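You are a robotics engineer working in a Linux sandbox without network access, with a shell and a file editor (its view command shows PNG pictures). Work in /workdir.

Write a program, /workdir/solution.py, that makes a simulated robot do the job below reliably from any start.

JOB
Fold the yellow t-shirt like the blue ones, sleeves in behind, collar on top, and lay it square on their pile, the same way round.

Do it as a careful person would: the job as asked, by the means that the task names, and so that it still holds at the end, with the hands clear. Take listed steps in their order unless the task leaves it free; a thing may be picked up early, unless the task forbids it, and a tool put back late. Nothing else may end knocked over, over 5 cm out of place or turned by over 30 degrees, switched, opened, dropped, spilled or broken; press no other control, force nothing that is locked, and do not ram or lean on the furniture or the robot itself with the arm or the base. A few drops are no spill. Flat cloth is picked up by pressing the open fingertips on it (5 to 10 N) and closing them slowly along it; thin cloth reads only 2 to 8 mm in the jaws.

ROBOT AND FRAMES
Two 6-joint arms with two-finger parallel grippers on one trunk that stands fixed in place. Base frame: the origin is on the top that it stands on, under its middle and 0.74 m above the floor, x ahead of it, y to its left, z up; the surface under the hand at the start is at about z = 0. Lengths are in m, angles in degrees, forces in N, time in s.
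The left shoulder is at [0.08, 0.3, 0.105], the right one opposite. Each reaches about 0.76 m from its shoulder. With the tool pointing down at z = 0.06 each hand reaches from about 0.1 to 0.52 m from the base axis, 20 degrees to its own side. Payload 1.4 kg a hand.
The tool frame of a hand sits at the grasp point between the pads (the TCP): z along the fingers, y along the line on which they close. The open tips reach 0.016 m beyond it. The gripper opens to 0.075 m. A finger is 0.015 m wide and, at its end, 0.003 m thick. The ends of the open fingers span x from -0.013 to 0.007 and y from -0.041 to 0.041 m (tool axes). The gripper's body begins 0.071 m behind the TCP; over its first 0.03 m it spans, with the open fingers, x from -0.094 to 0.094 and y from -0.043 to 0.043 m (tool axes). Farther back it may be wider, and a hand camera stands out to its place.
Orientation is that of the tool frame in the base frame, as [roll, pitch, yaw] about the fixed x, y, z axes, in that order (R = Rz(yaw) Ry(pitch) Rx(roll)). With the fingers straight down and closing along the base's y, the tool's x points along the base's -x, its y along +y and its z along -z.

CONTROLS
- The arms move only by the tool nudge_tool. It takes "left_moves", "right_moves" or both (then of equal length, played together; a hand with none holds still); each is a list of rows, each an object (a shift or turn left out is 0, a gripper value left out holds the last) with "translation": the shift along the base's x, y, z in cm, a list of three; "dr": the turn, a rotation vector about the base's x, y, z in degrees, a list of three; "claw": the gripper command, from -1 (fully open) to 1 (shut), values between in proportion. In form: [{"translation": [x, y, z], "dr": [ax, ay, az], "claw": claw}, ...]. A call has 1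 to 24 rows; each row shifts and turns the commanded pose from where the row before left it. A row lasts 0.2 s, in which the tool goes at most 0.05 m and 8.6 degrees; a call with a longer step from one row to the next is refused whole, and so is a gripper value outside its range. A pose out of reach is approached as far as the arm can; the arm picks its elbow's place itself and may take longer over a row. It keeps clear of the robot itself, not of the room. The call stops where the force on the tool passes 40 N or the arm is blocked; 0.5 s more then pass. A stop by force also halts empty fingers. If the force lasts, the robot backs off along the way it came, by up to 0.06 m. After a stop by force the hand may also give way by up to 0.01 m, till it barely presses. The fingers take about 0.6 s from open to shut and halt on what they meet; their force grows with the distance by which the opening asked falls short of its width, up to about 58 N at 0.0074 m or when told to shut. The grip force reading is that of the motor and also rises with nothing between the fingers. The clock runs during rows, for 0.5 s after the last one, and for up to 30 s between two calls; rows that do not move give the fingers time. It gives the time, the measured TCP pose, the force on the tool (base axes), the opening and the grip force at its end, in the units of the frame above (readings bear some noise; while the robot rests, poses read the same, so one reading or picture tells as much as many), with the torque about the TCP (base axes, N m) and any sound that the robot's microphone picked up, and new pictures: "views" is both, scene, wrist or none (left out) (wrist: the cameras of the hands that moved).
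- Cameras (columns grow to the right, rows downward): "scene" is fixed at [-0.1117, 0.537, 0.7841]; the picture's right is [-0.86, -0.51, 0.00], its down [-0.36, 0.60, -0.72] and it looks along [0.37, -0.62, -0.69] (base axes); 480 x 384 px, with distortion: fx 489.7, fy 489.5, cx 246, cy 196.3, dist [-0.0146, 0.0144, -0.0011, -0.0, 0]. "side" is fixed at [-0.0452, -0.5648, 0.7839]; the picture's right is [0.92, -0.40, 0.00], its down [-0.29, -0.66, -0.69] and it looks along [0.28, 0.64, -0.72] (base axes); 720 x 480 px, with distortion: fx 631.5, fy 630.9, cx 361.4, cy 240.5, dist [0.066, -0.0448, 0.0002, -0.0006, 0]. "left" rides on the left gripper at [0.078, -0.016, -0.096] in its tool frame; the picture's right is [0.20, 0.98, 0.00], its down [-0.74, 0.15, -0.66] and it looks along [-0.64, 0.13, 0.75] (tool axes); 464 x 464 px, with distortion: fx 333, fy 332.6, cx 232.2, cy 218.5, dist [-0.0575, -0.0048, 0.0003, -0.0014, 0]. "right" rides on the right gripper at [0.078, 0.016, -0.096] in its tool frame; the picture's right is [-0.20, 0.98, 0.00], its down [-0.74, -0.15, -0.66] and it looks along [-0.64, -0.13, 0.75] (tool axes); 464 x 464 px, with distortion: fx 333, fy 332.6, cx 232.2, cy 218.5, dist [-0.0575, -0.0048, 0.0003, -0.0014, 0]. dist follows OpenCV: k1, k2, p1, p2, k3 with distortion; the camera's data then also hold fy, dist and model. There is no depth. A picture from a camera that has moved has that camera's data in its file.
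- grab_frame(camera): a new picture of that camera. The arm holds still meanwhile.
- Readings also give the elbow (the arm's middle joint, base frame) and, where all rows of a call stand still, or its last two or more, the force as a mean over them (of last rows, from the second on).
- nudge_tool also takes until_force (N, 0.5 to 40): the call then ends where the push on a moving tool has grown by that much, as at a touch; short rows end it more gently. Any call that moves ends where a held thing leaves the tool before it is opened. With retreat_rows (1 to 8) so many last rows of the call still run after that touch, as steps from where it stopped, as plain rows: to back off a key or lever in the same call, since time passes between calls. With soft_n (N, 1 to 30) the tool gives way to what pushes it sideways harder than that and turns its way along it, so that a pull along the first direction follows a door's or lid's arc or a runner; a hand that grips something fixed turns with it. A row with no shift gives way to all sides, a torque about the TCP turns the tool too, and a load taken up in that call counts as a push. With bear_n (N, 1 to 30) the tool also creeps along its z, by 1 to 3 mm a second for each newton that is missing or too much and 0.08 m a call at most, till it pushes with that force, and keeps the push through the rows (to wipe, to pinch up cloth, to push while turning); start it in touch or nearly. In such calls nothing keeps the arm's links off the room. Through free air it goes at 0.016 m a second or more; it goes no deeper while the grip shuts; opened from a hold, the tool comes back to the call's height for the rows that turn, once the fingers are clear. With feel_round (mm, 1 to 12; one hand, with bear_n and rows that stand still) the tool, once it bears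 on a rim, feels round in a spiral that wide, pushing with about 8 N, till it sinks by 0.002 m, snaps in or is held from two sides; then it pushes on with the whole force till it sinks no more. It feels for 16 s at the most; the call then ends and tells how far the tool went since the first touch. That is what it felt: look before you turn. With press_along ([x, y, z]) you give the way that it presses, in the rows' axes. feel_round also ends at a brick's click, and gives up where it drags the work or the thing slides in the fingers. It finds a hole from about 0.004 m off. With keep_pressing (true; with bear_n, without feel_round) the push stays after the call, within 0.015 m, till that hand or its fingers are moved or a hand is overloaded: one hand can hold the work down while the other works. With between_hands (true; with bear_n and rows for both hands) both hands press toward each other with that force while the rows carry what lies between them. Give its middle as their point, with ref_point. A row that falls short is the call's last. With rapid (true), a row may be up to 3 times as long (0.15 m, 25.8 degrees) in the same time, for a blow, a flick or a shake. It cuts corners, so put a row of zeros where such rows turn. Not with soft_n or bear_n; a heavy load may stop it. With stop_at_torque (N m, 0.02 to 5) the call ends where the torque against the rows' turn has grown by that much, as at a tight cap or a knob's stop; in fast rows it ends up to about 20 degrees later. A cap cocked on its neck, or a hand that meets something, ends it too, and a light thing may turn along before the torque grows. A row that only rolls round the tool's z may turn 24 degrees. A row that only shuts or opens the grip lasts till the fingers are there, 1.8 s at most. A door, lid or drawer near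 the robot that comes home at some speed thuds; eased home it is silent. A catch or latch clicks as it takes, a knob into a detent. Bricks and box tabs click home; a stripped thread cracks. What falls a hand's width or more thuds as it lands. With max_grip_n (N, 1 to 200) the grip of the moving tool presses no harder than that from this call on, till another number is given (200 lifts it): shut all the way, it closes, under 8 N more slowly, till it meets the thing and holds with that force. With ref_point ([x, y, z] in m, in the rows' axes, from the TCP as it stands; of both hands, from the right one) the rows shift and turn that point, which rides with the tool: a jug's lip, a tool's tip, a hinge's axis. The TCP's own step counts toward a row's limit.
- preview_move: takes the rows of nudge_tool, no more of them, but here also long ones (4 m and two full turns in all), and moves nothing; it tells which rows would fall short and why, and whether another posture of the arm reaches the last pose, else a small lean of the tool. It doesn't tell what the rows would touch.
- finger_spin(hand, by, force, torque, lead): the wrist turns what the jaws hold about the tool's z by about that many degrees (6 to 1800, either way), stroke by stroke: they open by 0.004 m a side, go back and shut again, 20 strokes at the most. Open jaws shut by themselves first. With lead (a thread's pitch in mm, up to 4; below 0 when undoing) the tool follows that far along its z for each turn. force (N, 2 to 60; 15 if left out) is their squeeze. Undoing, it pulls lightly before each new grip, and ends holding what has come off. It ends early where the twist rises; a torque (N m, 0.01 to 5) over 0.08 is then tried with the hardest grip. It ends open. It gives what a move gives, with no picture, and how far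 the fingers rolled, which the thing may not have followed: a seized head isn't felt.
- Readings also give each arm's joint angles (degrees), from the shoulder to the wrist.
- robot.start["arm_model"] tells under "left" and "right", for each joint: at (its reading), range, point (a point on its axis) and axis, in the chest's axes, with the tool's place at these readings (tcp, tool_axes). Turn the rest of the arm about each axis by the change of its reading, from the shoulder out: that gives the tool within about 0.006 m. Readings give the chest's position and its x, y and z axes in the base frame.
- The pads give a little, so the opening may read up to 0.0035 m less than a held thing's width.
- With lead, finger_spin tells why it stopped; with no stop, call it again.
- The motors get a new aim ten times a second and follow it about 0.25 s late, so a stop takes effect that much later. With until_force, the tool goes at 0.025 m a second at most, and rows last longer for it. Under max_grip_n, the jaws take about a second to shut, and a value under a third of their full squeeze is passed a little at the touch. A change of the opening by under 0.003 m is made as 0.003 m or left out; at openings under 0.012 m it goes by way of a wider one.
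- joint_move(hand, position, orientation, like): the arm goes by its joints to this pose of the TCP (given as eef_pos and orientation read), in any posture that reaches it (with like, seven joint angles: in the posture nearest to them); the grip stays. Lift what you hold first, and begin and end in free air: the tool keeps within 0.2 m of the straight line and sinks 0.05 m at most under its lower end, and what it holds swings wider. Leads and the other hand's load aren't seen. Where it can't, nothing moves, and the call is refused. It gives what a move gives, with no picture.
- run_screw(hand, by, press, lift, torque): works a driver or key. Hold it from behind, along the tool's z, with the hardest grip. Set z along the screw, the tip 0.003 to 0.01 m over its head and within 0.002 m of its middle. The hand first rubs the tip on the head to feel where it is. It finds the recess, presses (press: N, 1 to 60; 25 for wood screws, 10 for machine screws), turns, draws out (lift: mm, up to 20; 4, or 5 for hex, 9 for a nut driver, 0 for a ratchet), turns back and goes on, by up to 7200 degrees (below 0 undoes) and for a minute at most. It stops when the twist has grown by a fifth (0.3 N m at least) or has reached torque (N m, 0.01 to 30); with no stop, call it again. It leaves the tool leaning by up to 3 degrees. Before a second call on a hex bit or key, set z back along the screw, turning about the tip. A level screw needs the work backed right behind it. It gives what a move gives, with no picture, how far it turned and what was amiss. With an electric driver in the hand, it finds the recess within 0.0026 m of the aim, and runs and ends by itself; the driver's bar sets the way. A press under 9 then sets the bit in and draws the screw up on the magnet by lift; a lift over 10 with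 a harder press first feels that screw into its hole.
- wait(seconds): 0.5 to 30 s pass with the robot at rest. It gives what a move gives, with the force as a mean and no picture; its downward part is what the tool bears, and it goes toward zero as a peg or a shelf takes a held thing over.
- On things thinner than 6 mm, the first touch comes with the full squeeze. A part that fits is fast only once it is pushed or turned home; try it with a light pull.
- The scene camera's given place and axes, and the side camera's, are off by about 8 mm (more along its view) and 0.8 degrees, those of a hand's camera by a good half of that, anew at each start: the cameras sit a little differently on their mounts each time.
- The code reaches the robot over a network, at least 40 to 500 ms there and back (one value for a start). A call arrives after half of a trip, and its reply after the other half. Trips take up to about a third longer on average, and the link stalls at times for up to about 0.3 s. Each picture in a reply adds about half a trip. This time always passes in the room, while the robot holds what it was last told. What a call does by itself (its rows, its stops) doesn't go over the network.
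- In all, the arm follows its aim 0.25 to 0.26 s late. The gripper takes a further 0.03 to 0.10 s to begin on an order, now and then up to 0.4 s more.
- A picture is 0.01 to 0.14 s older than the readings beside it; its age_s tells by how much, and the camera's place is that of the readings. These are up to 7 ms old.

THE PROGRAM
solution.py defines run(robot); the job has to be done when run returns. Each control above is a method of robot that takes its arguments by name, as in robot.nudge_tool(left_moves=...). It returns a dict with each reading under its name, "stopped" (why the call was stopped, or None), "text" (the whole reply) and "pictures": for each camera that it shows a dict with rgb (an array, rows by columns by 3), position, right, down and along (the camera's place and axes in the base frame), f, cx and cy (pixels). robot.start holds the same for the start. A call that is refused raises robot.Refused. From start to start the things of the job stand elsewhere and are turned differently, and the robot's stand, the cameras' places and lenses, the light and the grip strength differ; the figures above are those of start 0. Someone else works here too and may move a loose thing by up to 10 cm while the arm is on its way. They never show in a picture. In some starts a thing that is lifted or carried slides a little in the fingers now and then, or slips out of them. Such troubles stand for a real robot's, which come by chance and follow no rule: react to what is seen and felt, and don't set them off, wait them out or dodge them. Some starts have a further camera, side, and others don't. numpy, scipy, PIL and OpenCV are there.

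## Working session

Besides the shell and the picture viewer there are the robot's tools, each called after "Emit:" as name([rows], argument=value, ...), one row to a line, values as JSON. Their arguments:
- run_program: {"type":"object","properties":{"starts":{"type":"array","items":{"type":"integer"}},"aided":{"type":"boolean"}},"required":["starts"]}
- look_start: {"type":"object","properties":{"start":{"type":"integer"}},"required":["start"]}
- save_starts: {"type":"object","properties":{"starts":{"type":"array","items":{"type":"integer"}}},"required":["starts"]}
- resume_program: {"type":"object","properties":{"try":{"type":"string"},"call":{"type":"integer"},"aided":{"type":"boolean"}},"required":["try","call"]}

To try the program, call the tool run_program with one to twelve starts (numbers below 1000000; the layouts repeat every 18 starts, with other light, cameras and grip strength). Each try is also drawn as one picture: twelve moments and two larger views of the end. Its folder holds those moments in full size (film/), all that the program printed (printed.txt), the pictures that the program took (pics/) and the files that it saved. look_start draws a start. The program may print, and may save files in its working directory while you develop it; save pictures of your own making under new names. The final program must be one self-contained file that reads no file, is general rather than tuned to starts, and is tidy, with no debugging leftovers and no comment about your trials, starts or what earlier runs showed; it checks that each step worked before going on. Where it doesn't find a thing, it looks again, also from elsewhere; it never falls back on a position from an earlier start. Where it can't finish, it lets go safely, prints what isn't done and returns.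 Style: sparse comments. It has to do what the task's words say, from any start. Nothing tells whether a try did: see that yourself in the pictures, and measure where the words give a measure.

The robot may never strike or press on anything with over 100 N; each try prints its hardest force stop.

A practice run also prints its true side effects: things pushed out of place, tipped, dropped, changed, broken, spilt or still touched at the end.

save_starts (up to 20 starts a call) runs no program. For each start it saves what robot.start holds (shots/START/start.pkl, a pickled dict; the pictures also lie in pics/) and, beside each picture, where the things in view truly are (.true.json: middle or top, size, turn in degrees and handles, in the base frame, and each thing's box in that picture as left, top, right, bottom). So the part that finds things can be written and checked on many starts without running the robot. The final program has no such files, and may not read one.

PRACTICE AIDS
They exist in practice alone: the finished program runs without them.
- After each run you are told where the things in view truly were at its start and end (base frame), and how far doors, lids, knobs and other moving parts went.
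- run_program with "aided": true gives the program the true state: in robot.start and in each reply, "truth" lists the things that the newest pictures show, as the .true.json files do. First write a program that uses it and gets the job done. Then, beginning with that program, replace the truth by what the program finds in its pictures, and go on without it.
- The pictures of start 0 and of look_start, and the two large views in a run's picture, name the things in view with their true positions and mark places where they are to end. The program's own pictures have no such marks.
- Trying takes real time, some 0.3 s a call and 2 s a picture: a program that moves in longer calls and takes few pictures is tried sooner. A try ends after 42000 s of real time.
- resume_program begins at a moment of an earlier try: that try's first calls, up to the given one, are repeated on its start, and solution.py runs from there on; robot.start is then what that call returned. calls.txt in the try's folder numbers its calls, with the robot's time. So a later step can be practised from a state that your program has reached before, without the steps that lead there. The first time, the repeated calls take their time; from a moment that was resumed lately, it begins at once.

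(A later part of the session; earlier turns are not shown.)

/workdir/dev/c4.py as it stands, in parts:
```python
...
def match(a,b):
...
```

```bash
cd /workdir; cat src/c_cam.py; sed -n 1,163p src/a_kin.py
```

```text
# Cameras. Every picture is mapped onto one grid on the table: rows run along x, columns along y.

CELL = .002
ORIGIN = np.array([-.1, -.62])
GRID = ORIGIN + CELL * np.stack(np.mgrid[:430, :620], -1)
TO_STAND = np.minimum(dist(GRID, 0) - .07, gap_to_bases(at(GRID)))
PAST_FINGERS = np.array([(0, 0), (464, 0), (464, 322), (337, 172), (299, 176), (286, 336), (235, 336), (215, 364),
                         (130, 360), (165, 148), (127, 135), (0, 243)])
JOINT_DOUBT = np.array([.4, .5, .5, 2.2, 2.2, 2.4])
PLAY = np.array([.3, .2, .2, .25, .25, .25])


def cells(p):
    return (np.asarray(p)[..., :2] - ORIGIN) / CELL


def lookup(field, p):
    i = ((p - ORIGIN) / CELL + .5).astype(np.int32)
    return field[i[..., 0].clip(0, field.shape[0] - 1), i[..., 1].clip(0, field.shape[1] - 1)]


def fill(*polygons):
    mask = np.zeros(GRID.shape[:2], np.uint8)
    for polygon in polygons:
        cv2.fillPoly(mask, [np.round(cells(polygon)[:, ::-1] * 8).astype(np.int32)], 1, shift=3)
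    return mask > 0


def morph(mask, op, radius):
    disc = cv2.getStructuringElement(cv2.MORPH_ELLIPSE, (2 * round(radius / CELL) + 1,) * 2)
    return cv2.morphologyEx(mask.astype(np.uint8), op, disc) > 0


def depth_in(mask):
    """Distance to the mask's edge, positive inside."""
    inside, outside = (cv2.distanceTransform(m.astype(np.uint8), cv2.DIST_L2, 5) for m in (mask, ~mask))
    return np.clip((inside - outside) * CELL, -1, 1)


def largest(mask):
    n, labels, stats, _ = cv2.connectedComponentsWithStats(mask.astype(np.uint8))
    return labels == 1 + stats[1:, 4].argmax() if n > 1 else mask


def blur(a, sigma, weight=None):
    if weight is None:
        return cv2.GaussianBlur(a.astype(np.float32), (0, 0), sigma)
    return blur(a * weight, sigma) / (blur(weight, sigma) + 1e-4)


def backlash(h, q):
    """The shoulder falls back through its play when the arm's weight lies behind it."""
    p, _, joints = forward(h, q)
    weight = dot(np.array([1.1, .7, .9, .2]) @ (np.vstack([joints[1:4], p]) - joints[0]), unit(joints[0] - foot(h)))
    return np.array([0, -.55 * (weight < 0), 0, 0, 0, 0])


class View:
    def __init__(self, name, reply):
        picture = reply['pictures'][name]
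        self.name, self.rgb = name, np.ascontiguousarray(picture['rgb'])
        self.lens = picture['f'], picture.get('fy', picture['f']), picture['cx'], picture['cy']
        self.distortion = picture.get('dist', np.zeros(5))
        u, _, v = np.linalg.svd([picture[k] for k in ('right', 'down', 'along')])
        self.read = self.eye, self.axes = np.array(picture['position'], float), u @ v
        self.open = np.ones(self.rgb.shape[:2], np.uint8)
        if name in HANDS:
            self.joints = np.delete(reply[name + '_joint angles'], 2)
            self.backlash = backlash(name, self.joints)
            outline = (PAST_FINGERS - (232, 0)) * (SIDE[name], 1) + (232, 0)
            self.open = cv2.fillPoly(0 * self.open, [outline], 1)
        rows, columns = np.indices(self.open.shape)[:, ::4, ::4]
        sight = unit(at(np.stack([columns, rows], -1) - self.lens[2:], self.lens[0])) @ self.axes
        for h in HANDS:
            p, R, joints = forward(h, np.delete(reply[h + '_joint angles'], 2))
            first = (ARM + 8) * (h == name)
            parts, radii = balls(h, p, R, joints)[first:] - self.eye, (RADII[first:] + .02).clip(0, .05)
            hidden = (hinge(sight @ parts.T) ** 2 > dot(parts, parts) - radii ** 2).any(-1)
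            self.open &= cv2.resize(1 - hidden.astype(np.uint8), self.open.shape[::-1])

    def corrected(self, own, arm=None):
        """Camera place and axes, given the errors of this view and of its arm in standard deviations."""
        eye, axes = self.read
        if self.name not in HANDS:
            return eye + .006 * own[:3], axes @ Rot.from_rotvec(.009 * own[3:]).as_matrix()
        p0, R0, _ = forward(self.name, self.joints)
        p, R, _ = forward(self.name, self.joints + JOINT_DOUBT * arm[:6] + PLAY * own + self.backlash)
        mount = Rot.from_rotvec(.005 * arm[12:]).as_matrix()
        return p + .004 * arm[6:9] + R @ ((eye - p0) @ R0 + .003 * arm[9:12]), axes @ R0 @ mount @ R.T

    def pixels(self, P):
        X = (P - self.eye) @ self.axes.T
        x, y = np.moveaxis(X[..., :2] / np.maximum(X[..., 2:], 1e-3), -1, 0).clip(-1.5, 1.5)
        (k1, k2, p1, p2, k3), (fx, fy, cx, cy), r = self.distortion, self.lens, x * x + y * y
        g = 1 + r * (k1 + r * (k2 + r * k3))
        return (fx * (x * g + 2 * p1 * x * y + p2 * (r + 2 * x * x)) + cx,
                fy * (y * g + p1 * (r + 2 * y * y) + 2 * p2 * x * y) + cy)

    def warp(self, image, P):
        u, v = self.pixels(P)
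        return cv2.remap(image, u.astype(np.float32), v.astype(np.float32), cv2.INTER_LINEAR)

    def overhead(self, z=0.):
        """The picture laid on the grid at height z, and where it shows the grid."""
        P = at(GRID, z)
        seen = (self.warp(self.open * 255, P) > 250) & (dist(P, self.eye) < 3 * self.eye[2])
        return self.warp(self.rgb, P), seen & ((P - self.eye) @ self.axes[2] > .05)

    def rays(self, p):
        X = (at(p) - self.eye) @ self.axes.T
        return X / X[:, 2:]


def grain(view):
    """The table's grain as this view shows it, with even contrast."""
    image, seen = view.overhead()
    r, g, b = np.moveaxis(image.astype(np.float32) + 4, -1, 0)
    wood = morph((r > 1.03 * g) & (g > 1.05 * b) & (b > .42 * g) & (g > 30), cv2.MORPH_CLOSE, .002)
    wood = morph(wood & seen, cv2.MORPH_ERODE, .004)
    shade = np.log(g + b)
    lines = (blur(shade, .9, wood) - blur(shade, 5, wood)) * wood
    return lines / np.sqrt(blur(lines ** 2, 18, wood) + 1e-5), wood


def landmarks(view):
    lines, wood = grain(view)
    sift = cv2.SIFT_create(2500, contrastThreshold=.03, edgeThreshold=25)
    points, looks = sift.detectAndCompute(np.clip(128 + 50 * lines, 0, 255).astype(np.uint8),
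                                          morph(wood, cv2.MORPH_ERODE, .004).astype(np.uint8))
    data = np.array([(*k.pt[::-1], np.radians(k.angle), np.log(k.size)) for k in points]).reshape(-1, 4)
    return ORIGIN + CELL * data[:, :2], looks, data[:, 2], data[:, 3]


def pair_up(a, b):
    if min(len(a[0]), len(b[0])) < 15:
        return None
    unlike = (a[1] ** 2).sum(1)[:, None] + (b[1] ** 2).sum(1) - 2 * a[1] @ b[1].T
    for axis in range(2):
        unlike[abs(a[0][:, axis, None] - b[0][:, axis]) > .11] = np.inf
    j = unlike.argmin(1)
    i = np.nonzero((unlike.argmin(0)[j] == np.arange(len(j))) & (unlike.min(1) < 300 ** 2)
                   & (abs(wrap(a[2] - b[2][j])) < .45) & (abs(a[3] - b[3][j]) < .4))[0]
    if len(i) < 15:
        return None
    _, agree = cv2.findHomography(a[0][i], b[0][j[i]], cv2.RANSAC, .004, maxIters=4000)
    if agree is None or agree.sum() < max(14, .15 * len(i)):
        return None
    i = i[agree.ravel() > 0]
    i = i[np.linspace(0, len(i) - 1, min(len(i), 40)).astype(int)]
    return a[0][i], b[0][j[i]]


def calibrate(views):
    """Bundle adjustment on the table's grain. Returns each arm's errors and moves the views to their true places."""
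    marks = [landmarks(v) for v in views]
    links = []
    for i, j in combinations(np.argsort([v.eye[2] for v in views]), 2):
        pair = pair_up(marks[i], marks[j])
        if pair is not None:
            links.append((np.full(len(pair[0]), i), np.full(len(pair[0]), j), views[i].rays(pair[0]),
                          views[j].rays(pair[1])))
    x = np.zeros(30 + 6 * len(views))

    def poses(x):
        arms = dict(zip(HANDS, x[:30].reshape(2, 15)))
        return [v.corrected(own, arms.get(v.name)) for v, own in zip(views, x[30:].reshape(-1, 6))]

    def misfit(flat):
        eyes, axes = flat[:, :3], flat[:, 3:].reshape(-1, 3, 3)
        d = np.einsum('ni,nij->nj', near_rays, axes[near])
        X = np.einsum('nij,nj->ni', axes[far], eyes[near] - d * eyes[near, 2:] / d[:, 2:] - eyes[far])
        return X[:, :2] / X[:, 2:] - far_rays[:, :2]

    def errors(x):
        return misfit(np.array([np.r_[eye, axes.ravel()] for eye, axes in poses(x)]))

    if links:
        near, far, near_rays, far_rays = map(np.concatenate, zip(*links))
        for i, spread in enumerate((.05, .02, .01, .005, .003, .003, .003)):
            e = errors(x)
            if i in (0, 2):
                J = np.stack([errors(x + d) - e for d in .01 * np.eye(len(x))], -1).reshape(-1, len(x)) / .01
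            w = np.repeat(1 / (spread ** 2 + (e ** 2).sum(1) / 2), 2)
            x = x - np.linalg.solve((J.T * w) @ J + np.eye(len(x)), (J.T * w) @ e.ravel() + x)
    for v, (eye, axes) in zip(views, poses(x)):
        v.eye, v.axes = eye, axes
    return dict(zip(HANDS, x[:30].reshape(2, 15)))


def register(view, marks, arm):
    """Takes up the play of the joints by fitting a hand camera's view to the known grain of the table."""
    pair = pair_up(landmarks(view), marks)
    if pair is None:
        return
    rays = view.rays(pair[0])

    def errors(own):
        view.eye, view.axes = view.corrected(own, arm)
        return np.r_[np.arcsinh((view.rays(pair[1]) - rays)[:, :2].ravel() / .004), own]

    errors(least_squares(errors, np.zeros(6), max_nfev=15).x)


def table_top(views):
    """The convex region in which pairs of views agree on the grain."""
    grains = [grain(v) for v in views]
    agree = np.zeros(GRID.shape[:2], bool)
    for (u, (a, wa)), (v, (b, wb)) in combinations(zip(views, grains), 2):
        if dist(u.eye, v.eye) > .15:
            both = wa & wb
            likeness = blur(a * b * both, 6) / np.sqrt(blur(a * a * both, 6) * blur(b * b * both, 6) + 1e-3)
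            agree |= morph((likeness > .62) & both, cv2.MORPH_OPEN, .016)
    agree = largest(morph(agree, cv2.MORPH_DILATE, .02)) & agree
    points = np.vstack([GRID[agree], [(-.05, .36), (-.05, -.36), (.12, .36), (.12, -.36), (.45, 0)]])
    hull = fill(cv2.convexHull(points.astype(np.float32))[:, 0])
    return depth_in(hull) > .022


class Colours:
    """Yellowness, blueness, redness and brightness of a view laid on the grid, set against the table's colour."""

    def __init__(self, view, z):
        image, seen = view.overhead(z)
        r, g, b = np.moveaxis(np.log(blur(image, .6) + 4), -1, 0)
        glare = image[..., 0] > 250
        wood = seen & ~glare & (r - b > .4) & (g > 3.6) & (g - b - .8 * (r - g) < .6) & (dist(GRID, (.28, 0)) < .38)
        red, warm = (np.median((r - g)[wood]), np.median((g - b)[wood])) if wood.any() else (.3, .45)
        self.red = np.where(glare, hinge(r - g - red), r - g - red)
        self.yellow = (g - b - warm - .8 * self.red - 2.5 * hinge(-.2 - self.red)) * (g > 2.9)
        self.blue, self.light, self.seen = (b - r) * (g > 3.1), g, seen & (image[..., 1] < 250)


def clutter(views):
    """Where things lie that are neither table nor t-shirt."""
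    maps = [Colours(v, .015) for v in views]
    odd = sum((abs(m.red) > .17) & (m.yellow < .2) & (m.blue < 0) & m.seen for m in maps)
    odd = (odd > .7 * sum(m.seen for m in maps)) & (odd > 1) & (TO_STAND > .03)
    return morph(morph(odd, cv2.MORPH_CLOSE, .008), cv2.MORPH_OPEN, .018)


class Frame:
    """Axes on the table; also takes arrays of them."""

    def __init__(self, origin, u, v):
        self.origin, self.u, self.v = origin, u, v

    def __call__(self, p):
        return self.origin + self.direction(p)

    def __getitem__(self, i):
        return Frame(self.origin[i], self.u[i], self.v[i])

    def direction(self, d):
        return d[0] * self.u + d[1] * self.v

    def own(self, p):
        return (p - self.origin) @ np.array([self.u, self.v]).T


def upright(origin, v):
    return Frame(origin, -across(v), v)


def fit_box(points, way):
    """Middle, direction (the one nearest to `way`) and size of the tightest rectangle round nearly all points."""
    turns = heading(angle(way) + np.radians(np.arange(-45, 45, .5)))
    spans = np.array([np.percentile(points @ t.T, (2, 98), axis=0) for t in (across(turns), turns)])
    sizes = (spans[:, 1] - spans[:, 0]) / .96
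    best = sizes.prod(0).argmin()
    return spans[..., best].mean(1) @ [across(turns[best]), turns[best]], turns[best], sizes[:, best]


def nearby(origin, v, reach, turn):
    """Frames shifted and turned a little from this one, and how far each has moved."""
    x, y, a = (g.ravel() for g in np.meshgrid(*(np.linspace(-d, d, n) for d, n in ((reach, 31), (reach, 31), (turn, 21)))))
    return upright(origin + np.c_[x, y], rotated(v, a)), dist(np.c_[x, y, .15 * a], 0)


def symmetric(half):
    return np.vstack([half, half[-2::-1] * (-1, 1)])


def along(polygon, step):
    ends = np.vstack([polygon, polygon[:1]])
    run = np.r_[0, np.cumsum(dist(ends[1:], ends[:-1]))]
    return np.stack([np.interp(np.arange(0, run[-1], step), run, c) for c in ends.T], -1)


def folded_pattern():
    """Places on a folded t-shirt that look bright or dark: either side of its edge and of its collar's seam."""
    edge = along(symmetric(np.array([(.073, -.086), (.081, .068), (.057, .079), (.045, .095), (0, .088)])), .013)
    seam = symmetric(np.array([(.05, .068), (.042, .056), (.033, .046), (.023, .039), (.012, .034), (0, .033)]))
    inward = unit((0, .085) - seam)
    parts = ((.94 * edge, 1), (1.06 * edge, -1), (.6 * edge[::2], .7), (seam, -4), (seam + .01 * inward, 2),
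             (seam - .01 * inward, 2))
    return np.vstack([np.c_[points, np.full(len(points), weight)] for points, weight in parts])


class Pile:
    """The blue pile, by the middle of its top t-shirt and the direction of that one's collar."""
    HEIGHT, SIZE, PATTERN = .04, np.array([.18, .199]), folded_pattern()

    def __init__(self, views, table, before=None):
        maps = [Colours(v, .036) for v in views]
        blue = [(m.blue > -.04) & m.seen for m in maps]
        bare = sum((m.blue < -.15) & (m.yellow < .15) & m.seen for m in maps)
        seen = sum(m.seen for m in maps)
        relief = sum((blur(m.light, 1, k) - blur(m.light, 5, k)).clip(-.05, .05) * k for m, k in zip(maps, blue))
        relief = (20 * relief - bare) / (seen + .3)
        self.mask = (sum((m.blue > .03) & m.seen for m in maps) > .6 * seen) & morph(table, cv2.MORPH_DILATE, .05)
        self.mask = largest(morph(self.mask, cv2.MORPH_OPEN, .008))

        def search(middle, way, reach, turn):
            frames, _ = nearby(middle, way, reach, turn)
            field = blur(relief, max(.6, 14 * reach))
            score = sum(weight * lookup(field, frames(p)) for *p, weight in self.PATTERN) / len(self.PATTERN)
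            if before:
                score -= .8 * dist(frames.origin, before.middle) + .1 * dist(frames.v, before.way)
            return score.max(), frames.origin[score.argmax()], frames.v[score.argmax()]

        if before:
            found = [search(before.middle, before.way, *span) for span in ((.03, .2), (.12, .6))]
        else:
            middle = GRID[self.mask if self.mask.any() else table].mean(0)
            found = [search(middle, heading(a), .04, .4) for a in np.arange(8) * np.pi / 4]
        self.score, self.middle, self.way = max((search(*f[1:], .01, .06) for f in found), key=lambda f: f[0])
        self.frame = upright(self.middle, self.way)
        self.shown = ((sum(blue) + bare)[self.outside(GRID) < .01] > 0).mean()

    def berth(self, length):
        """The frame on the folded edge of a garment of this length that lies square on the pile."""
        return upright(self.frame((0, -length / 2)), self.way)

    def outside(self, p):
        d = abs(self.frame.own(p[..., :2])) - self.SIZE / 2
        return dist(hinge(d), 0) + np.minimum(d.max(-1), 0)

    def apart(self, other):
        return dist(self.middle, other.middle) + .1 * dist(self.way, other.way)
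"""Spreads the yellow t-shirt, folds it and lays it on the pile of blue ones."""
from functools import lru_cache
from itertools import combinations, product

import cv2
import numpy as np
from scipy import ndimage
from scipy.optimize import least_squares, minimize
from scipy.spatial.transform import Rotation as Rot

HANDS = ('left', 'right')
SIDE = {'left': 1, 'right': -1}
UP = np.array([0, 0, 1.])


class Unfinished(Exception):
    pass


def unit(v):
    v = np.asarray(v, float)
    return v / (np.linalg.norm(v, axis=-1, keepdims=True) + 1e-12)


def dist(a, b):
    return np.linalg.norm(np.asarray(a) - b, axis=-1)


def dot(a, b):
    return (a * b).sum(-1)


def heading(a):
    return np.stack([np.cos(a), np.sin(a)], -1)


def angle(v):
    return np.arctan2(v[..., 1], v[..., 0])


def across(v):
    return np.stack([-v[..., 1], v[..., 0]], -1)


def rotated(p, a):
    c, s = np.cos(a), np.sin(a)
    return np.stack([c * p[..., 0] - s * p[..., 1], s * p[..., 0] + c * p[..., 1]], -1)


def wrap(a, period=2 * np.pi):
    return (a + period / 2) % period - period / 2


def at(p, z=0.):
    p = np.asarray(p, float)
    return np.stack(np.broadcast_arrays(p[..., 0], p[..., 1], z), -1)


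# Arm geometry. Joint angles are in degrees, without the fixed third reading.

LOW = np.array([-148, -88, 24, -88, 2, -118.])
HIGH = np.array([173, 118, 175, 88, 178, 118.])
UPPER_ARM, FOREARM, CRANK, WRIST = .264, .245, .06, .074
HAND = np.array([.044, 0, .1663])
TIP = np.array([-.003, 0, .016])
HAND_BALLS = np.array(
    [(x, s * y, z, r) for x, y, z, r in ((-.006, .028, .001, .012), (-.005, .037, -.031, .013), (-.005, .049, -.062, .013),
                                         (-.043, .034, -.062, .016), (-.08, .049, -.061, .014)) for s in (1, -1)]
    + [(-.078, 0, -.072, .024), (-.01, 0, -.07, .018), (-.043, 0, -.105, .029), (-.043, 0, -.145, .032),
       (.005, -.003, -.117, .012), (.045, -.01, -.115, .012), (.084, -.019, -.11, .014)])
ARM = len(HAND_BALLS)
RADII = np.r_[HAND_BALLS[:, 3], .029, .037, .053, .046, .046, .06, .046, .046, .046, .053, .055, .051]
ROOMY = RADII + np.r_[np.zeros(ARM - 1), .003, .011, np.zeros(11)]
BASE = np.array([.05, .122, .064])
POLE = np.array([(-.004, 0, .027, .063), (-.005, 0, .082, .042)]
                + [(-.022 * i, 0, .1 + .05 * i, min(.024 + .004 * i, .039)) for i in range(1, 10)])


def foot(h):
    return np.array([.06, .3 * SIDE[h], .105])


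def forward(h, q):
    """TCP position, tool axes, and the shoulder, elbow, two wrist centres and wrist bracket."""
    s = SIDE[h]
    q = np.radians(q)[..., None]
    out = at(heading(-s * q[..., 0, 0]))
    left = np.cross(UP, out)

    def link(a):
        return np.sin(a) * out + np.cos(a) * UP

    shoulder = foot(h) + .02 * out
    elbow = shoulder + UPPER_ARM * link(q[..., 1, :])
    a = q[..., 1, :] + q[..., 2, :]
    wrist = elbow + FOREARM * link(a) + CRANK * link(a - np.pi / 2)
    a = a + q[..., 3, :]
    palm = wrist + WRIST * link(a)
    b, c = s * (q[..., 4, :] - np.pi / 2), -s * q[..., 5, :]
    z, x = np.cos(b) * link(a) + np.sin(b) * left, link(a + np.pi / 2)
    x = np.cos(c) * x + np.sin(c) * np.cross(z, x)
    R = np.stack([x, np.cross(z, x), z], -1)
    bracket = palm + .02 * link(a) + .078 * link(a - np.pi / 2)
    return palm + R @ HAND, R, np.stack([shoulder, elbow, wrist, palm, bracket], -2)


def inverse(h, p, R):
    """Joint angles for a TCP pose; out of reach, the elbow comes out straight."""
    s, z = SIDE[h], R[..., 2]
    w = p - R @ HAND - foot(h)
    out = at(heading(angle(w)))
    b = np.arcsin(np.clip(dot(z, np.cross(UP, out)), -1, 1))
    a = (np.arctan2(dot(z, out), z[..., 2]) + 1.2) % (2 * np.pi) - 1.2
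    r, t = dot(w, out) - .02 - WRIST * np.sin(a), w[..., 2] - WRIST * np.cos(a)
    fore = np.hypot(FOREARM, CRANK)
    k = np.arccos(np.clip((r * r + t * t - UPPER_ARM ** 2 - fore ** 2) / (2 * UPPER_ARM * fore), -1, 1))
    q1 = np.arctan2(r, t) - np.arctan2(fore * np.sin(k), UPPER_ARM + fore * np.cos(k))
    q2 = k + np.arctan2(CRANK, FOREARM)
    x = np.cos(a)[..., None] * out - np.sin(a)[..., None] * UP
    c = np.arctan2(dot(R[..., 0], np.cross(z, x)), dot(R[..., 0], x))
    return np.degrees(np.stack([-s * angle(w), q1, q2, a - q1 - q2, s * b + np.pi / 2, -s * c], -1))


def slack(q):
    return np.minimum(q - LOW, HIGH - q)


def balls(h, p, R, joints):
    """Middles of the balls that stand for a hand and its arm."""
    shoulder, elbow, wrist, palm, bracket = np.moveaxis(joints, -2, 0)
    arm = [bracket, palm, wrist] + [wrist + (elbow - wrist) * t for t in (.25, .5, .75)]
    arm += [elbow + (shoulder - elbow) * t for t in (0, .28, .56, .82, 1)] + [shoulder - .06 * UP]
    hand = p[..., None, :] + (HAND_BALLS[:, :3] * (1, SIDE[h], 1)) @ np.swapaxes(R, -1, -2)
    return np.concatenate([hand, np.stack(arm, -2)], -2)


def body(h, q):
    return balls(h, *forward(h, q))


def gaps(a, radii_a, b, radii_b):
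    """For each ball of the first set, its gap to the second set."""
    squares = dot(a, a)[..., :, None] + dot(b, b)[..., None, :] - 2 * a @ np.swapaxes(b, -1, -2)
    return (np.sqrt(abs(squares)) - radii_b).min(-1) - radii_a


def gaps_between(a, b):
    return gaps(a, ROOMY, b, ROOMY)


def gaps_to_arm(a, b):
    return gaps(a[..., ARM:, :], ROOMY[ARM:], b, ROOMY)


def gap_to_bases(p):
    d = np.stack([abs(p[..., 0] - .06), abs(abs(p[..., 1]) - .3), p[..., 2]], -1) - BASE
    return dist(np.maximum(d, 0), 0) + np.minimum(d.max(-1), 0)


def gaps_to_body(a):
    hand, radii = a[..., :ARM + 1, :], RADII[:ARM + 1]
    return np.concatenate([gaps(a[..., :ARM + 6, :], RADII[:ARM + 6], POLE[:, :3], POLE[:, 3]),
                           gaps(hand, radii, a[..., ARM + 7:, :], RADII[ARM + 7:]), gap_to_bases(hand) - radii], -1)
```

```bash
cd /workdir; cat dev/c81.py dev/c83.py dev/c55.py dev/fk.sh; cat dev/ed.py
```

```text
"""what a shift after the first fold would gain"""
__name__='x'; exec(open('/workdir/dev/c55.py').read())
def side_cost(self,shirt,s):
    ends=[POINTS[name,s][0]-(s*.012,0) for name in ('hem','cuff')]
    places,folded=[shirt(p) for p in ends],[shirt((2*s*FOLD-u,v)) for u,v in ends]
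    cost=easiest((places,[shirt.u]*2),(folded,[shirt.u]*2))
    return cost+sum(np.minimum(self.crowding(p,.06),15+hinge(self.pile.outside(p)+.035)/.001) for p in places)+.5*self.floor(shirt,[p for p in along(OUTLINE,.08) if s*p[0]>0])
def strip_cost(self,shirt):
    return 2*self.floor(shirt,lattice(.2,-.03,.4))+np.min([self.halving_cost(Halving(shirt,STRIP,shift)) for shift in Halving.SHIFTS],0)
for L in map(int,sys.argv[1:]):
    job=job_of(L); rig,room=job.rig,job.room
    for k in room.landing: room.landing[k]+=35 if k[0] else -35
    m=min(room.landing.values()); room.landing={k:v-m for k,v in room.landing.items()}
    t=time.time()
    x,y,a=np.meshgrid(np.arange(.14,.58,.015),np.arange(-.39,.4,.015),np.arange(24)*np.pi/12,indexing='ij')
    F=upright(np.stack([x,y],-1)-CENTRE[1]*heading(a),heading(a))
    strip=strip_cost(room,F); side={s:side_cost(room,F,s) for s in (1,-1)}
    def look(T,G):
        c=G(CENTRE); return ndimage.map_coordinates(np.pad(T.clip(0,400),((0,0),(0,0),(0,1)),'wrap'),[(c[...,0]-.14)/.015,(c[...,1]+.39)/.015,angle(G.v)%(2*np.pi)/(np.pi/12)],order=1,cval=400)
    direct=strip+side[1]+side[-1]; via={}; arg={}
    for s in (1,-1):
        P=[(s*FOLD,.06),(s*FOLD,.3)]; hold=lambda G:easiest(([G(p) for p in P],[G.u]*2))
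        H=hold(F); rest=strip+side[-s]+H
        opts=[(d,b,tn) for d in (.04,.08,.12,.16) for b in (-.5,0,.5) for tn in (-2,0,2)]; C=[]
        for d,b,tn in opts:
            v=rotated(F.v,tn*d); G=upright(F(CENTRE)+F.direction((s*d,b*d))-CENTRE[1]*v,v)
            C.append(look(rest,G)+d*(80+60*abs(b)+20*abs(tn)))
        arg[s]=np.argmin(C,0)
        via[s]=np.min(C,0)+12+H+side[s]+sum(room.crowding(F(p),.055) for p in P)+room.floor(F,lattice(.28,0,.37))*1.5+room.floor(F,[(-s*.2,.25),(-s*.143,0)])*.3
    im=np.full((*GRID.shape[:2],3),40,np.uint8); im[rig.table]=(70,95,130); im[TO_STAND<0]=0; im[rig.clutter]=(0,120,0); im[rig.pile.outside(GRID)<0]=(160,110,70); im=show(im[...,::-1]); Pl=rig.pile
    cv2.arrowedLine(im,tuple(px(Pl.middle).tolist()),tuple(px(Pl.middle+.08*Pl.way).tolist()),(255,255,255),3)
    sm=lambda c:ndimage.gaussian_filter(c.clip(0,c.min()+120),(.8,.8,.45),mode=('nearest','nearest','wrap'))
    D=sm(direct); i=np.unravel_index(D.argmin(),D.shape); cv2.polylines(im,[px(np.array([F[i](p) for p in OUTLINE]))],True,(0,220,255),2)
    s=min(via,key=lambda s:sm(via[s]).min()); V=sm(via[s]); j=np.unravel_index(V.argmin(),V.shape); d,b,tn=opts[arg[s][j]]; G=F[j]; v=rotated(G.v,tn*d); G2=upright(G(CENTRE)+G.direction((s*d,b*d))-CENTRE[1]*v,v)
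    cv2.polylines(im,[px(np.array([G(p) for p in OUTLINE]))],True,(255,255,255),2)
    cv2.polylines(im,[px(np.array([G2((s*min(s*p[0],FOLD),p[1])) for p in OUTLINE]))],True,(0,255,0),2)
    A=sm(np.minimum(direct,np.minimum(via[1],via[-1])))
    print(L,'direct %.0f/%.0f via %.0f/%.0f'%(D.min(),direct.min(),V.min(),via[s].min()),'both %.0f'%A.min(),(d,b,tn),'sites under 110:',(D<110).sum(),(A<110).sum(),'%.0fs'%(time.time()-t),flush=True)
    im=im[20:400,60:560].copy(); cv2.putText(im,str(L),(5,40),0,1.4,(255,255,255),2); cv2.imwrite('/tmp/site%d.png'%L,cv2.resize(im,(300,228),interpolation=cv2.INTER_AREA))
"""collar seam search on packets"""
exec(open('/workdir/dev/use.py').read())
log=lambda *a:0
class Z(np.ndarray):
    def __bool__(s): return True
ims=[]; H=170
for run in sys.argv[1:]:
  for d in sorted(glob.glob(f'/workdir/runs/{run}_start*/')):
    L=open(d+'log.txt').read().split('NOTE ')[1:]
    for n,b in enumerate(L):
        l=[x for x in b.split('\n') if x.startswith('PACKET')]
        if not l or ' mis ' not in l[0] and not os.environ.get('ALL'): continue
        rig,V,e=undump(d+f'step{n}.pkl'); t=e['truth']
        if not t: continue
        z=.05-.6*rig.pile.outside(GRID).clip(0,.05) if ' mis ' in l[0] else 0*GRID[...,0]+.014
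        S=Shape(rig,V,z.view(Z)); neck=np.array(t['neck'][:2]); box=Box(S,rig.pile.way if ' mis ' in l[0] else unit(neck-S.middle))
        maps=[Colours(v,z+.008) for v in V]; res=[]
        u,v,r=(g.ravel() for g in np.meshgrid(np.arange(-.05,.051,.002),box.size[1]-np.arange(.025,.09,.002),(.046,.052,.058)))
        arc=heading(np.linspace(-1.15,1.15,25)-np.pi/2)
        P=np.array([box.frame(((u+r*a[0])[:,None],(v+r+r*a[1])[:,None])) for a in arc])
        for m in maps:
            k=m.seen&(m.yellow>.22)&(S.depth>.002)
            f=((blur(m.light,1.8,k)-m.light)*k).clip(-.02,.02)
            sc=lookup(f,P).mean(0); i=sc.argmax(); res.append((sc[i]/ (sc.std()+1e-4),sc[i],u[i],box.size[1]-v[i],r[i],i,sc))
        best=max(res,key=lambda x:x[1]); tu=box.frame.own(neck)
        print(d[14:-1].replace('_start','.'),n,'true u %4.0f'%(1e3*tu[0]),'print %4.0f'%(1e3*box.frame.own(S.print)[0] if S.print is not None else 999),' | '.join('%.1f %.3f u%4.0f d%3.0f'%(x[0],x[1],1e3*x[2],1e3*x[3]) for x in sorted(res,key=lambda x:-x[1])[:3]))
        im=show(fused(V,z+.008)); cv2.polylines(im,[px(P[[0,1,2,3],best[5]]),px(P[[-1,-2,-3,-4],best[5]]),px(P[11:14,best[5]])],False,(0,0,255),1); cv2.circle(im,tuple(px(neck).tolist()),2,(0,200,0),-1)
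        o,w=box.middle,box.way; R=.125; M=cv2.getAffineTransform(np.float32([px(o),px(o-R*across(w)),px(o+R*w)]),np.float32([(H/2,H/2),(H,H/2),(H/2,0)])); im=cv2.warpAffine(im,M,(H,H),flags=cv2.INTER_CUBIC); cv2.putText(im,d[-4:-1]+'.%d'%n,(2,H-4),0,.4,(255,255,255),1); ims.append(im)
mont(ims,'/workdir/v/a.png',8,H)
"""Plan-only test of the best sites of layouts."""
exec(open('/workdir/dev/use.py').read())
LINES=[]
log=lambda *a:LINES.append(' '.join(map(str,a)))
VARIANT=dict(half=WITHDRAW,wider=.01,drag=.03,span=.02,lift=.09); MOST_MOVES=1e9; STRICT=1
def rig_of(L):
    f=glob.glob(f'/workdir/runs/01[23]_start{L}/*.pkl'); rig,V,d=undump(f[0]); rig.clutter=morph(clutter(V),cv2.MORPH_DILATE,.03)
    p=true_pile(L); P=rig.pile; P.middle=np.array(p['centre'][:2]); P.way=heading(np.radians(p['yaw']+90)); P.frame=upright(P.middle,P.way)
    rig.commanded=np.array([0,-12,76,80,90,75.]*2); rig.margin=MARGIN
    rig.handle=lambda hands,Q,*a,**k:(setattr(rig,'Q',Q),hands)[1]
    return rig
def fakeshape(rig,poly):
    s=Shape.__new__(Shape); s.mask=fill(np.array(poly)); s.points=GRID[s.mask]; s.area=len(s.points)*CELL**2; s.rim=rim(s.mask); s.deeper=0; s.printed=False; s.depth=depth_in(s.mask)
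    soft=blur(s.mask,10); s.inward=unit(lookup(np.stack(np.gradient(soft),-1),s.rim)); s.risk=.1*rig.hazard(s.rim,s.inward)
    return s
def job_of(L):
    job=Job.__new__(Job); job.rig=rig_of(L); job.moves=job.misses=job.lays=job.repeats=0; job.lead=.6; job.shunned=[]; job.released=[]; job.room=Room(job.rig); return job
def brief():
    out=[]
    for l in LINES:
        if l.startswith('plan'):
            f=np.array(l.split('faults')[1].split('at')[0].strip(' []').split(),float); out.append(l.split('cost')[1].split()[0]+('' if f.max()<1 else '!%s%.1f'%('pmstljcrw'[f.argmax()],f.max())))
        elif l.startswith('HALVING'): out.append('|'+l.split()[1]+'/'+l.split()[-1])
    LINES.clear(); return ' '.join(out)
class L_: pass
if __name__=='__main__':
  ims=[]
  for L in map(int,sys.argv[1:]):
    t=time.time(); job=job_of(L); rig,room=job.rig,job.room; print('L',L,[l for l in LINES if 'LANDING' in l][-1][8:].replace('np.float64',''),'%.0fs'%(time.time()-t)); LINES.clear()
    im=np.full((*GRID.shape[:2],3),40,np.uint8); im[rig.table]=(70,95,130); im[TO_STAND<0]=0; im[rig.clutter]=(0,120,0); im[rig.pile.outside(GRID)<0]=(160,110,70); im=show(im[...,::-1]); P=rig.pile
    cv2.arrowedLine(im,tuple(px(P.middle).tolist()),tuple(px(P.middle+.08*P.way).tolist()),(255,255,255),3)
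    c=room.costs.copy(); rng=np.random.default_rng(L)
    for k in range(int(os.environ.get("K",2))):
        i=c.argmin(); F0=room.sites[i]; cv2.polylines(im,[px(np.array([F0(p) for p in OUTLINE]))],True,[(0,220,255),(255,255,255)][k],3-2*k)
        for n in range(int(os.environ.get("N",1)) if k==0 else 1):
            v=rotated(F0.v,rng.normal()*.12*(n>0)); F=upright(F0(CENTRE)+rng.normal(size=2)*.015*(n>0)-CENTRE[1]*v,v)
            lie=L_(); lie.frame=F; lie.size=np.ones(2); job.shape=fakeshape(rig,[F(p) for p in OUTLINE]); t=time.time(); ok=job.can_finish(lie)
            print('  ',k,F(CENTRE),'%4.0f'%np.degrees(angle(F.v)),'%.0f/%.0f'%(c[i],room.folding_cost(F)),'ok' if ok else 'FAIL',brief(),'%.0fs'%(time.time()-t),flush=True)
        c[dist(room.sites.origin,F0.origin)+.2*dist(room.sites.v,F0.v)<.2]=999
    print('   offsets',rig.offsets().round(1))
    im=im[20:400,60:560].copy(); cv2.putText(im,str(L),(5,40),0,1.4,(255,255,255),2); cv2.imwrite('/tmp/site%d.png'%L,cv2.resize(im,(300,228),interpolation=cv2.INTER_AREA))
#!/bin/sh
cd /workdir; echo "$@" | tr ' ' '\n' | OMP_NUM_THREADS=1 OPENBLAS_NUM_THREADS=1 xargs -P2 -I{} sh -c 'python3 dev/fake3.py {} $MISS 2>&1 | tail -6 | tr "\n" " "; echo "ops $(grep -c ^NOTE /tmp/f_start{}/log.txt)"'
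def sub(f,a,b,n=1):
    s=open(f).read(); assert s.count(a)>=1,(f,a); assert n==0 or s.count(a)==n,(f,a,s.count(a)); open(f,'w').write(s.replace(a,b))
def between(f,a,b,new):
    s=open(f).read(); i=s.index(a); j=s.index(b,i) if b else len(s); open(f,'w').write(s[:i]+new+s[j:])
A,B,C,D,E,R,G=['/workdir/src/%s.py'%n for n in 'a_kin b_plan c_cam d_rig e_shirt f_room g_job'.split()]
```

```bash
cd /workdir; cat > /tmp/split.py <<'E'
import re,glob,numpy as np
rows=[]
for d in sorted(glob.glob('runs/023_start*/')):
    prev=0; cyc=[]
    for l in open(d+'log.txt'):
        m=re.match(r'\s+(\d+) \+\s*(\d+)s t=([\d.]+) n=(\d+)',l)
        if m:
            t0,dt,t,n=map(float,m.groups()); cyc.append((dt,t-prev,n,t0)); prev=t
        elif l.startswith('NOTE'):
            if len(cyc)>3: rows.append(cyc)
            cyc=[]
for k in (5,6):
    R=np.array([c for c in rows if len(c)==k]); print(k,len(R)); print(R[...,:3].mean(0).round(1), 'wall',(R[:,-1,3]+R[:,-1,0]-R[:,0,3]).mean())
E
python3 /tmp/split.py; grep -A16 -m1 'FOLD SIDE' runs/023_start302/log.txt | cut -c1-200
```

```text
5 0
FOLD SIDE 1 [array([0.135, 0.005]), array([0.222, 0.288])]
plan {'left': (array([0.582, 0.182]), 162.0), 'right': (array([ 0.384, -0.038]), 129.0)} cost 16 faults [0.01 0.01 0.   0.04 0.67 0.21 0.02 0.12 0.  ] at 18 OK
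  2029 + 73s t=260.2 n=24 l [0.571 0.17  0.047] F[2 1 0] op 0.0444 0 r [ 0.374 -0.029  0.052] F[-4 -4 -2] op 0.0453 0 
  2102 + 66s t=263.6 n=13 l [0.565 0.177 0.029] F[10 -3  1] op 0.0023 35 r [ 0.375 -0.025  0.032] F[ 0 -1 -1] op 0.0030 42 
  2167 + 97s t=267.9 n=18 l [0.36  0.279 0.076] F[4 1 2] op 0.0023 34 r [0.317 0.011 0.037] F[0 1 1] op 0.0030 41 
  2264 + 52s t=270.4 n=9 l [0.325 0.297 0.163] F[-1  0 -2] op 0.0451 0 r [0.276 0.004 0.116] F[ 1  0 -1] op 0.0444 0 
  2317 + 15s t=276.2 n=24 l [0.253 0.132 0.382] F[0 0 0] op 0.0747 0 r [ 0.256 -0.011  0.372] F[-1  1 -1] op 0.0747 0 
  2333 + 10s t=279.6 n=8 l [0.155 0.118 0.409] F[0 1 2] op 0.0747 0 r [ 0.167 -0.075  0.42 ] F[1 0 1] op 0.0747 0 
PILE score 0.39  moved [0.003 0.001] turn 2
NOTE 5 views 4 hidden 0 cpu 164 (0.65, 0.065)
FOLLOW [ 0.018 -0.007] turn -0.03 misfit 0.88
FOLD SIDE -1 [array([-0.138,  0.018]), array([-0.213,  0.312])]
plan {'left': (array([0.204, 0.368]), -32.0), 'right': (array([0.158, 0.068]), 1.0)} cost 5 faults [ 0.    0.01  0.    0.    0.09  0.19 -0.08  0.02  0.  ] at 0 OK
  2347 + 26s t=290.2 n=24 l [0.218 0.356 0.153] F[ 1 -2  2] op 0.0453 0 r [0.163 0.064 0.11 ] F[ 0 -4 -1] op 0.0449 0 
  2374 +  5s t=291.3 n=2 l [0.22  0.36  0.091] F[ 0 -1  2] op 0.0453 0 r [0.163 0.071 0.053] F[-1 -4 -1] op 0.0449 0 
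  2378 + 78s t=294.4 n=12 l [0.223 0.355 0.075] F[-2 -1 -4] op 0.0000 41 r [0.172 0.069 0.031] F[1 5 0] op 0.0030 38 
MISSED/tmp/split.py:13: RuntimeWarning: Mean of empty slice.
  R=np.array([c for c in rows if len(c)==k]); print(k,len(R)); print(R[...,:3].mean(0).round(1), 'wall',(R[:,-1,3]+R[:,-1,0]-R[:,0,3]).mean())
numpy/_core/_methods.py:144: RuntimeWarning: invalid value encountered in scalar divide
  ret = ret.dtype.type(ret / rcount)
Traceback (most recent call last):
  File "/tmp/split.py", line 13, in <module>
    R=np.array([c for c in rows if len(c)==k]); print(k,len(R)); print(R[...,:3].mean(0).round(1), 'wall',(R[:,-1,3]+R[:,-1,0]-R[:,0,3]).mean())
                                                                                                           ~^^^^^^^^
IndexError: too many indices for array: array is 1-dimensional, but 3 were indexed
```

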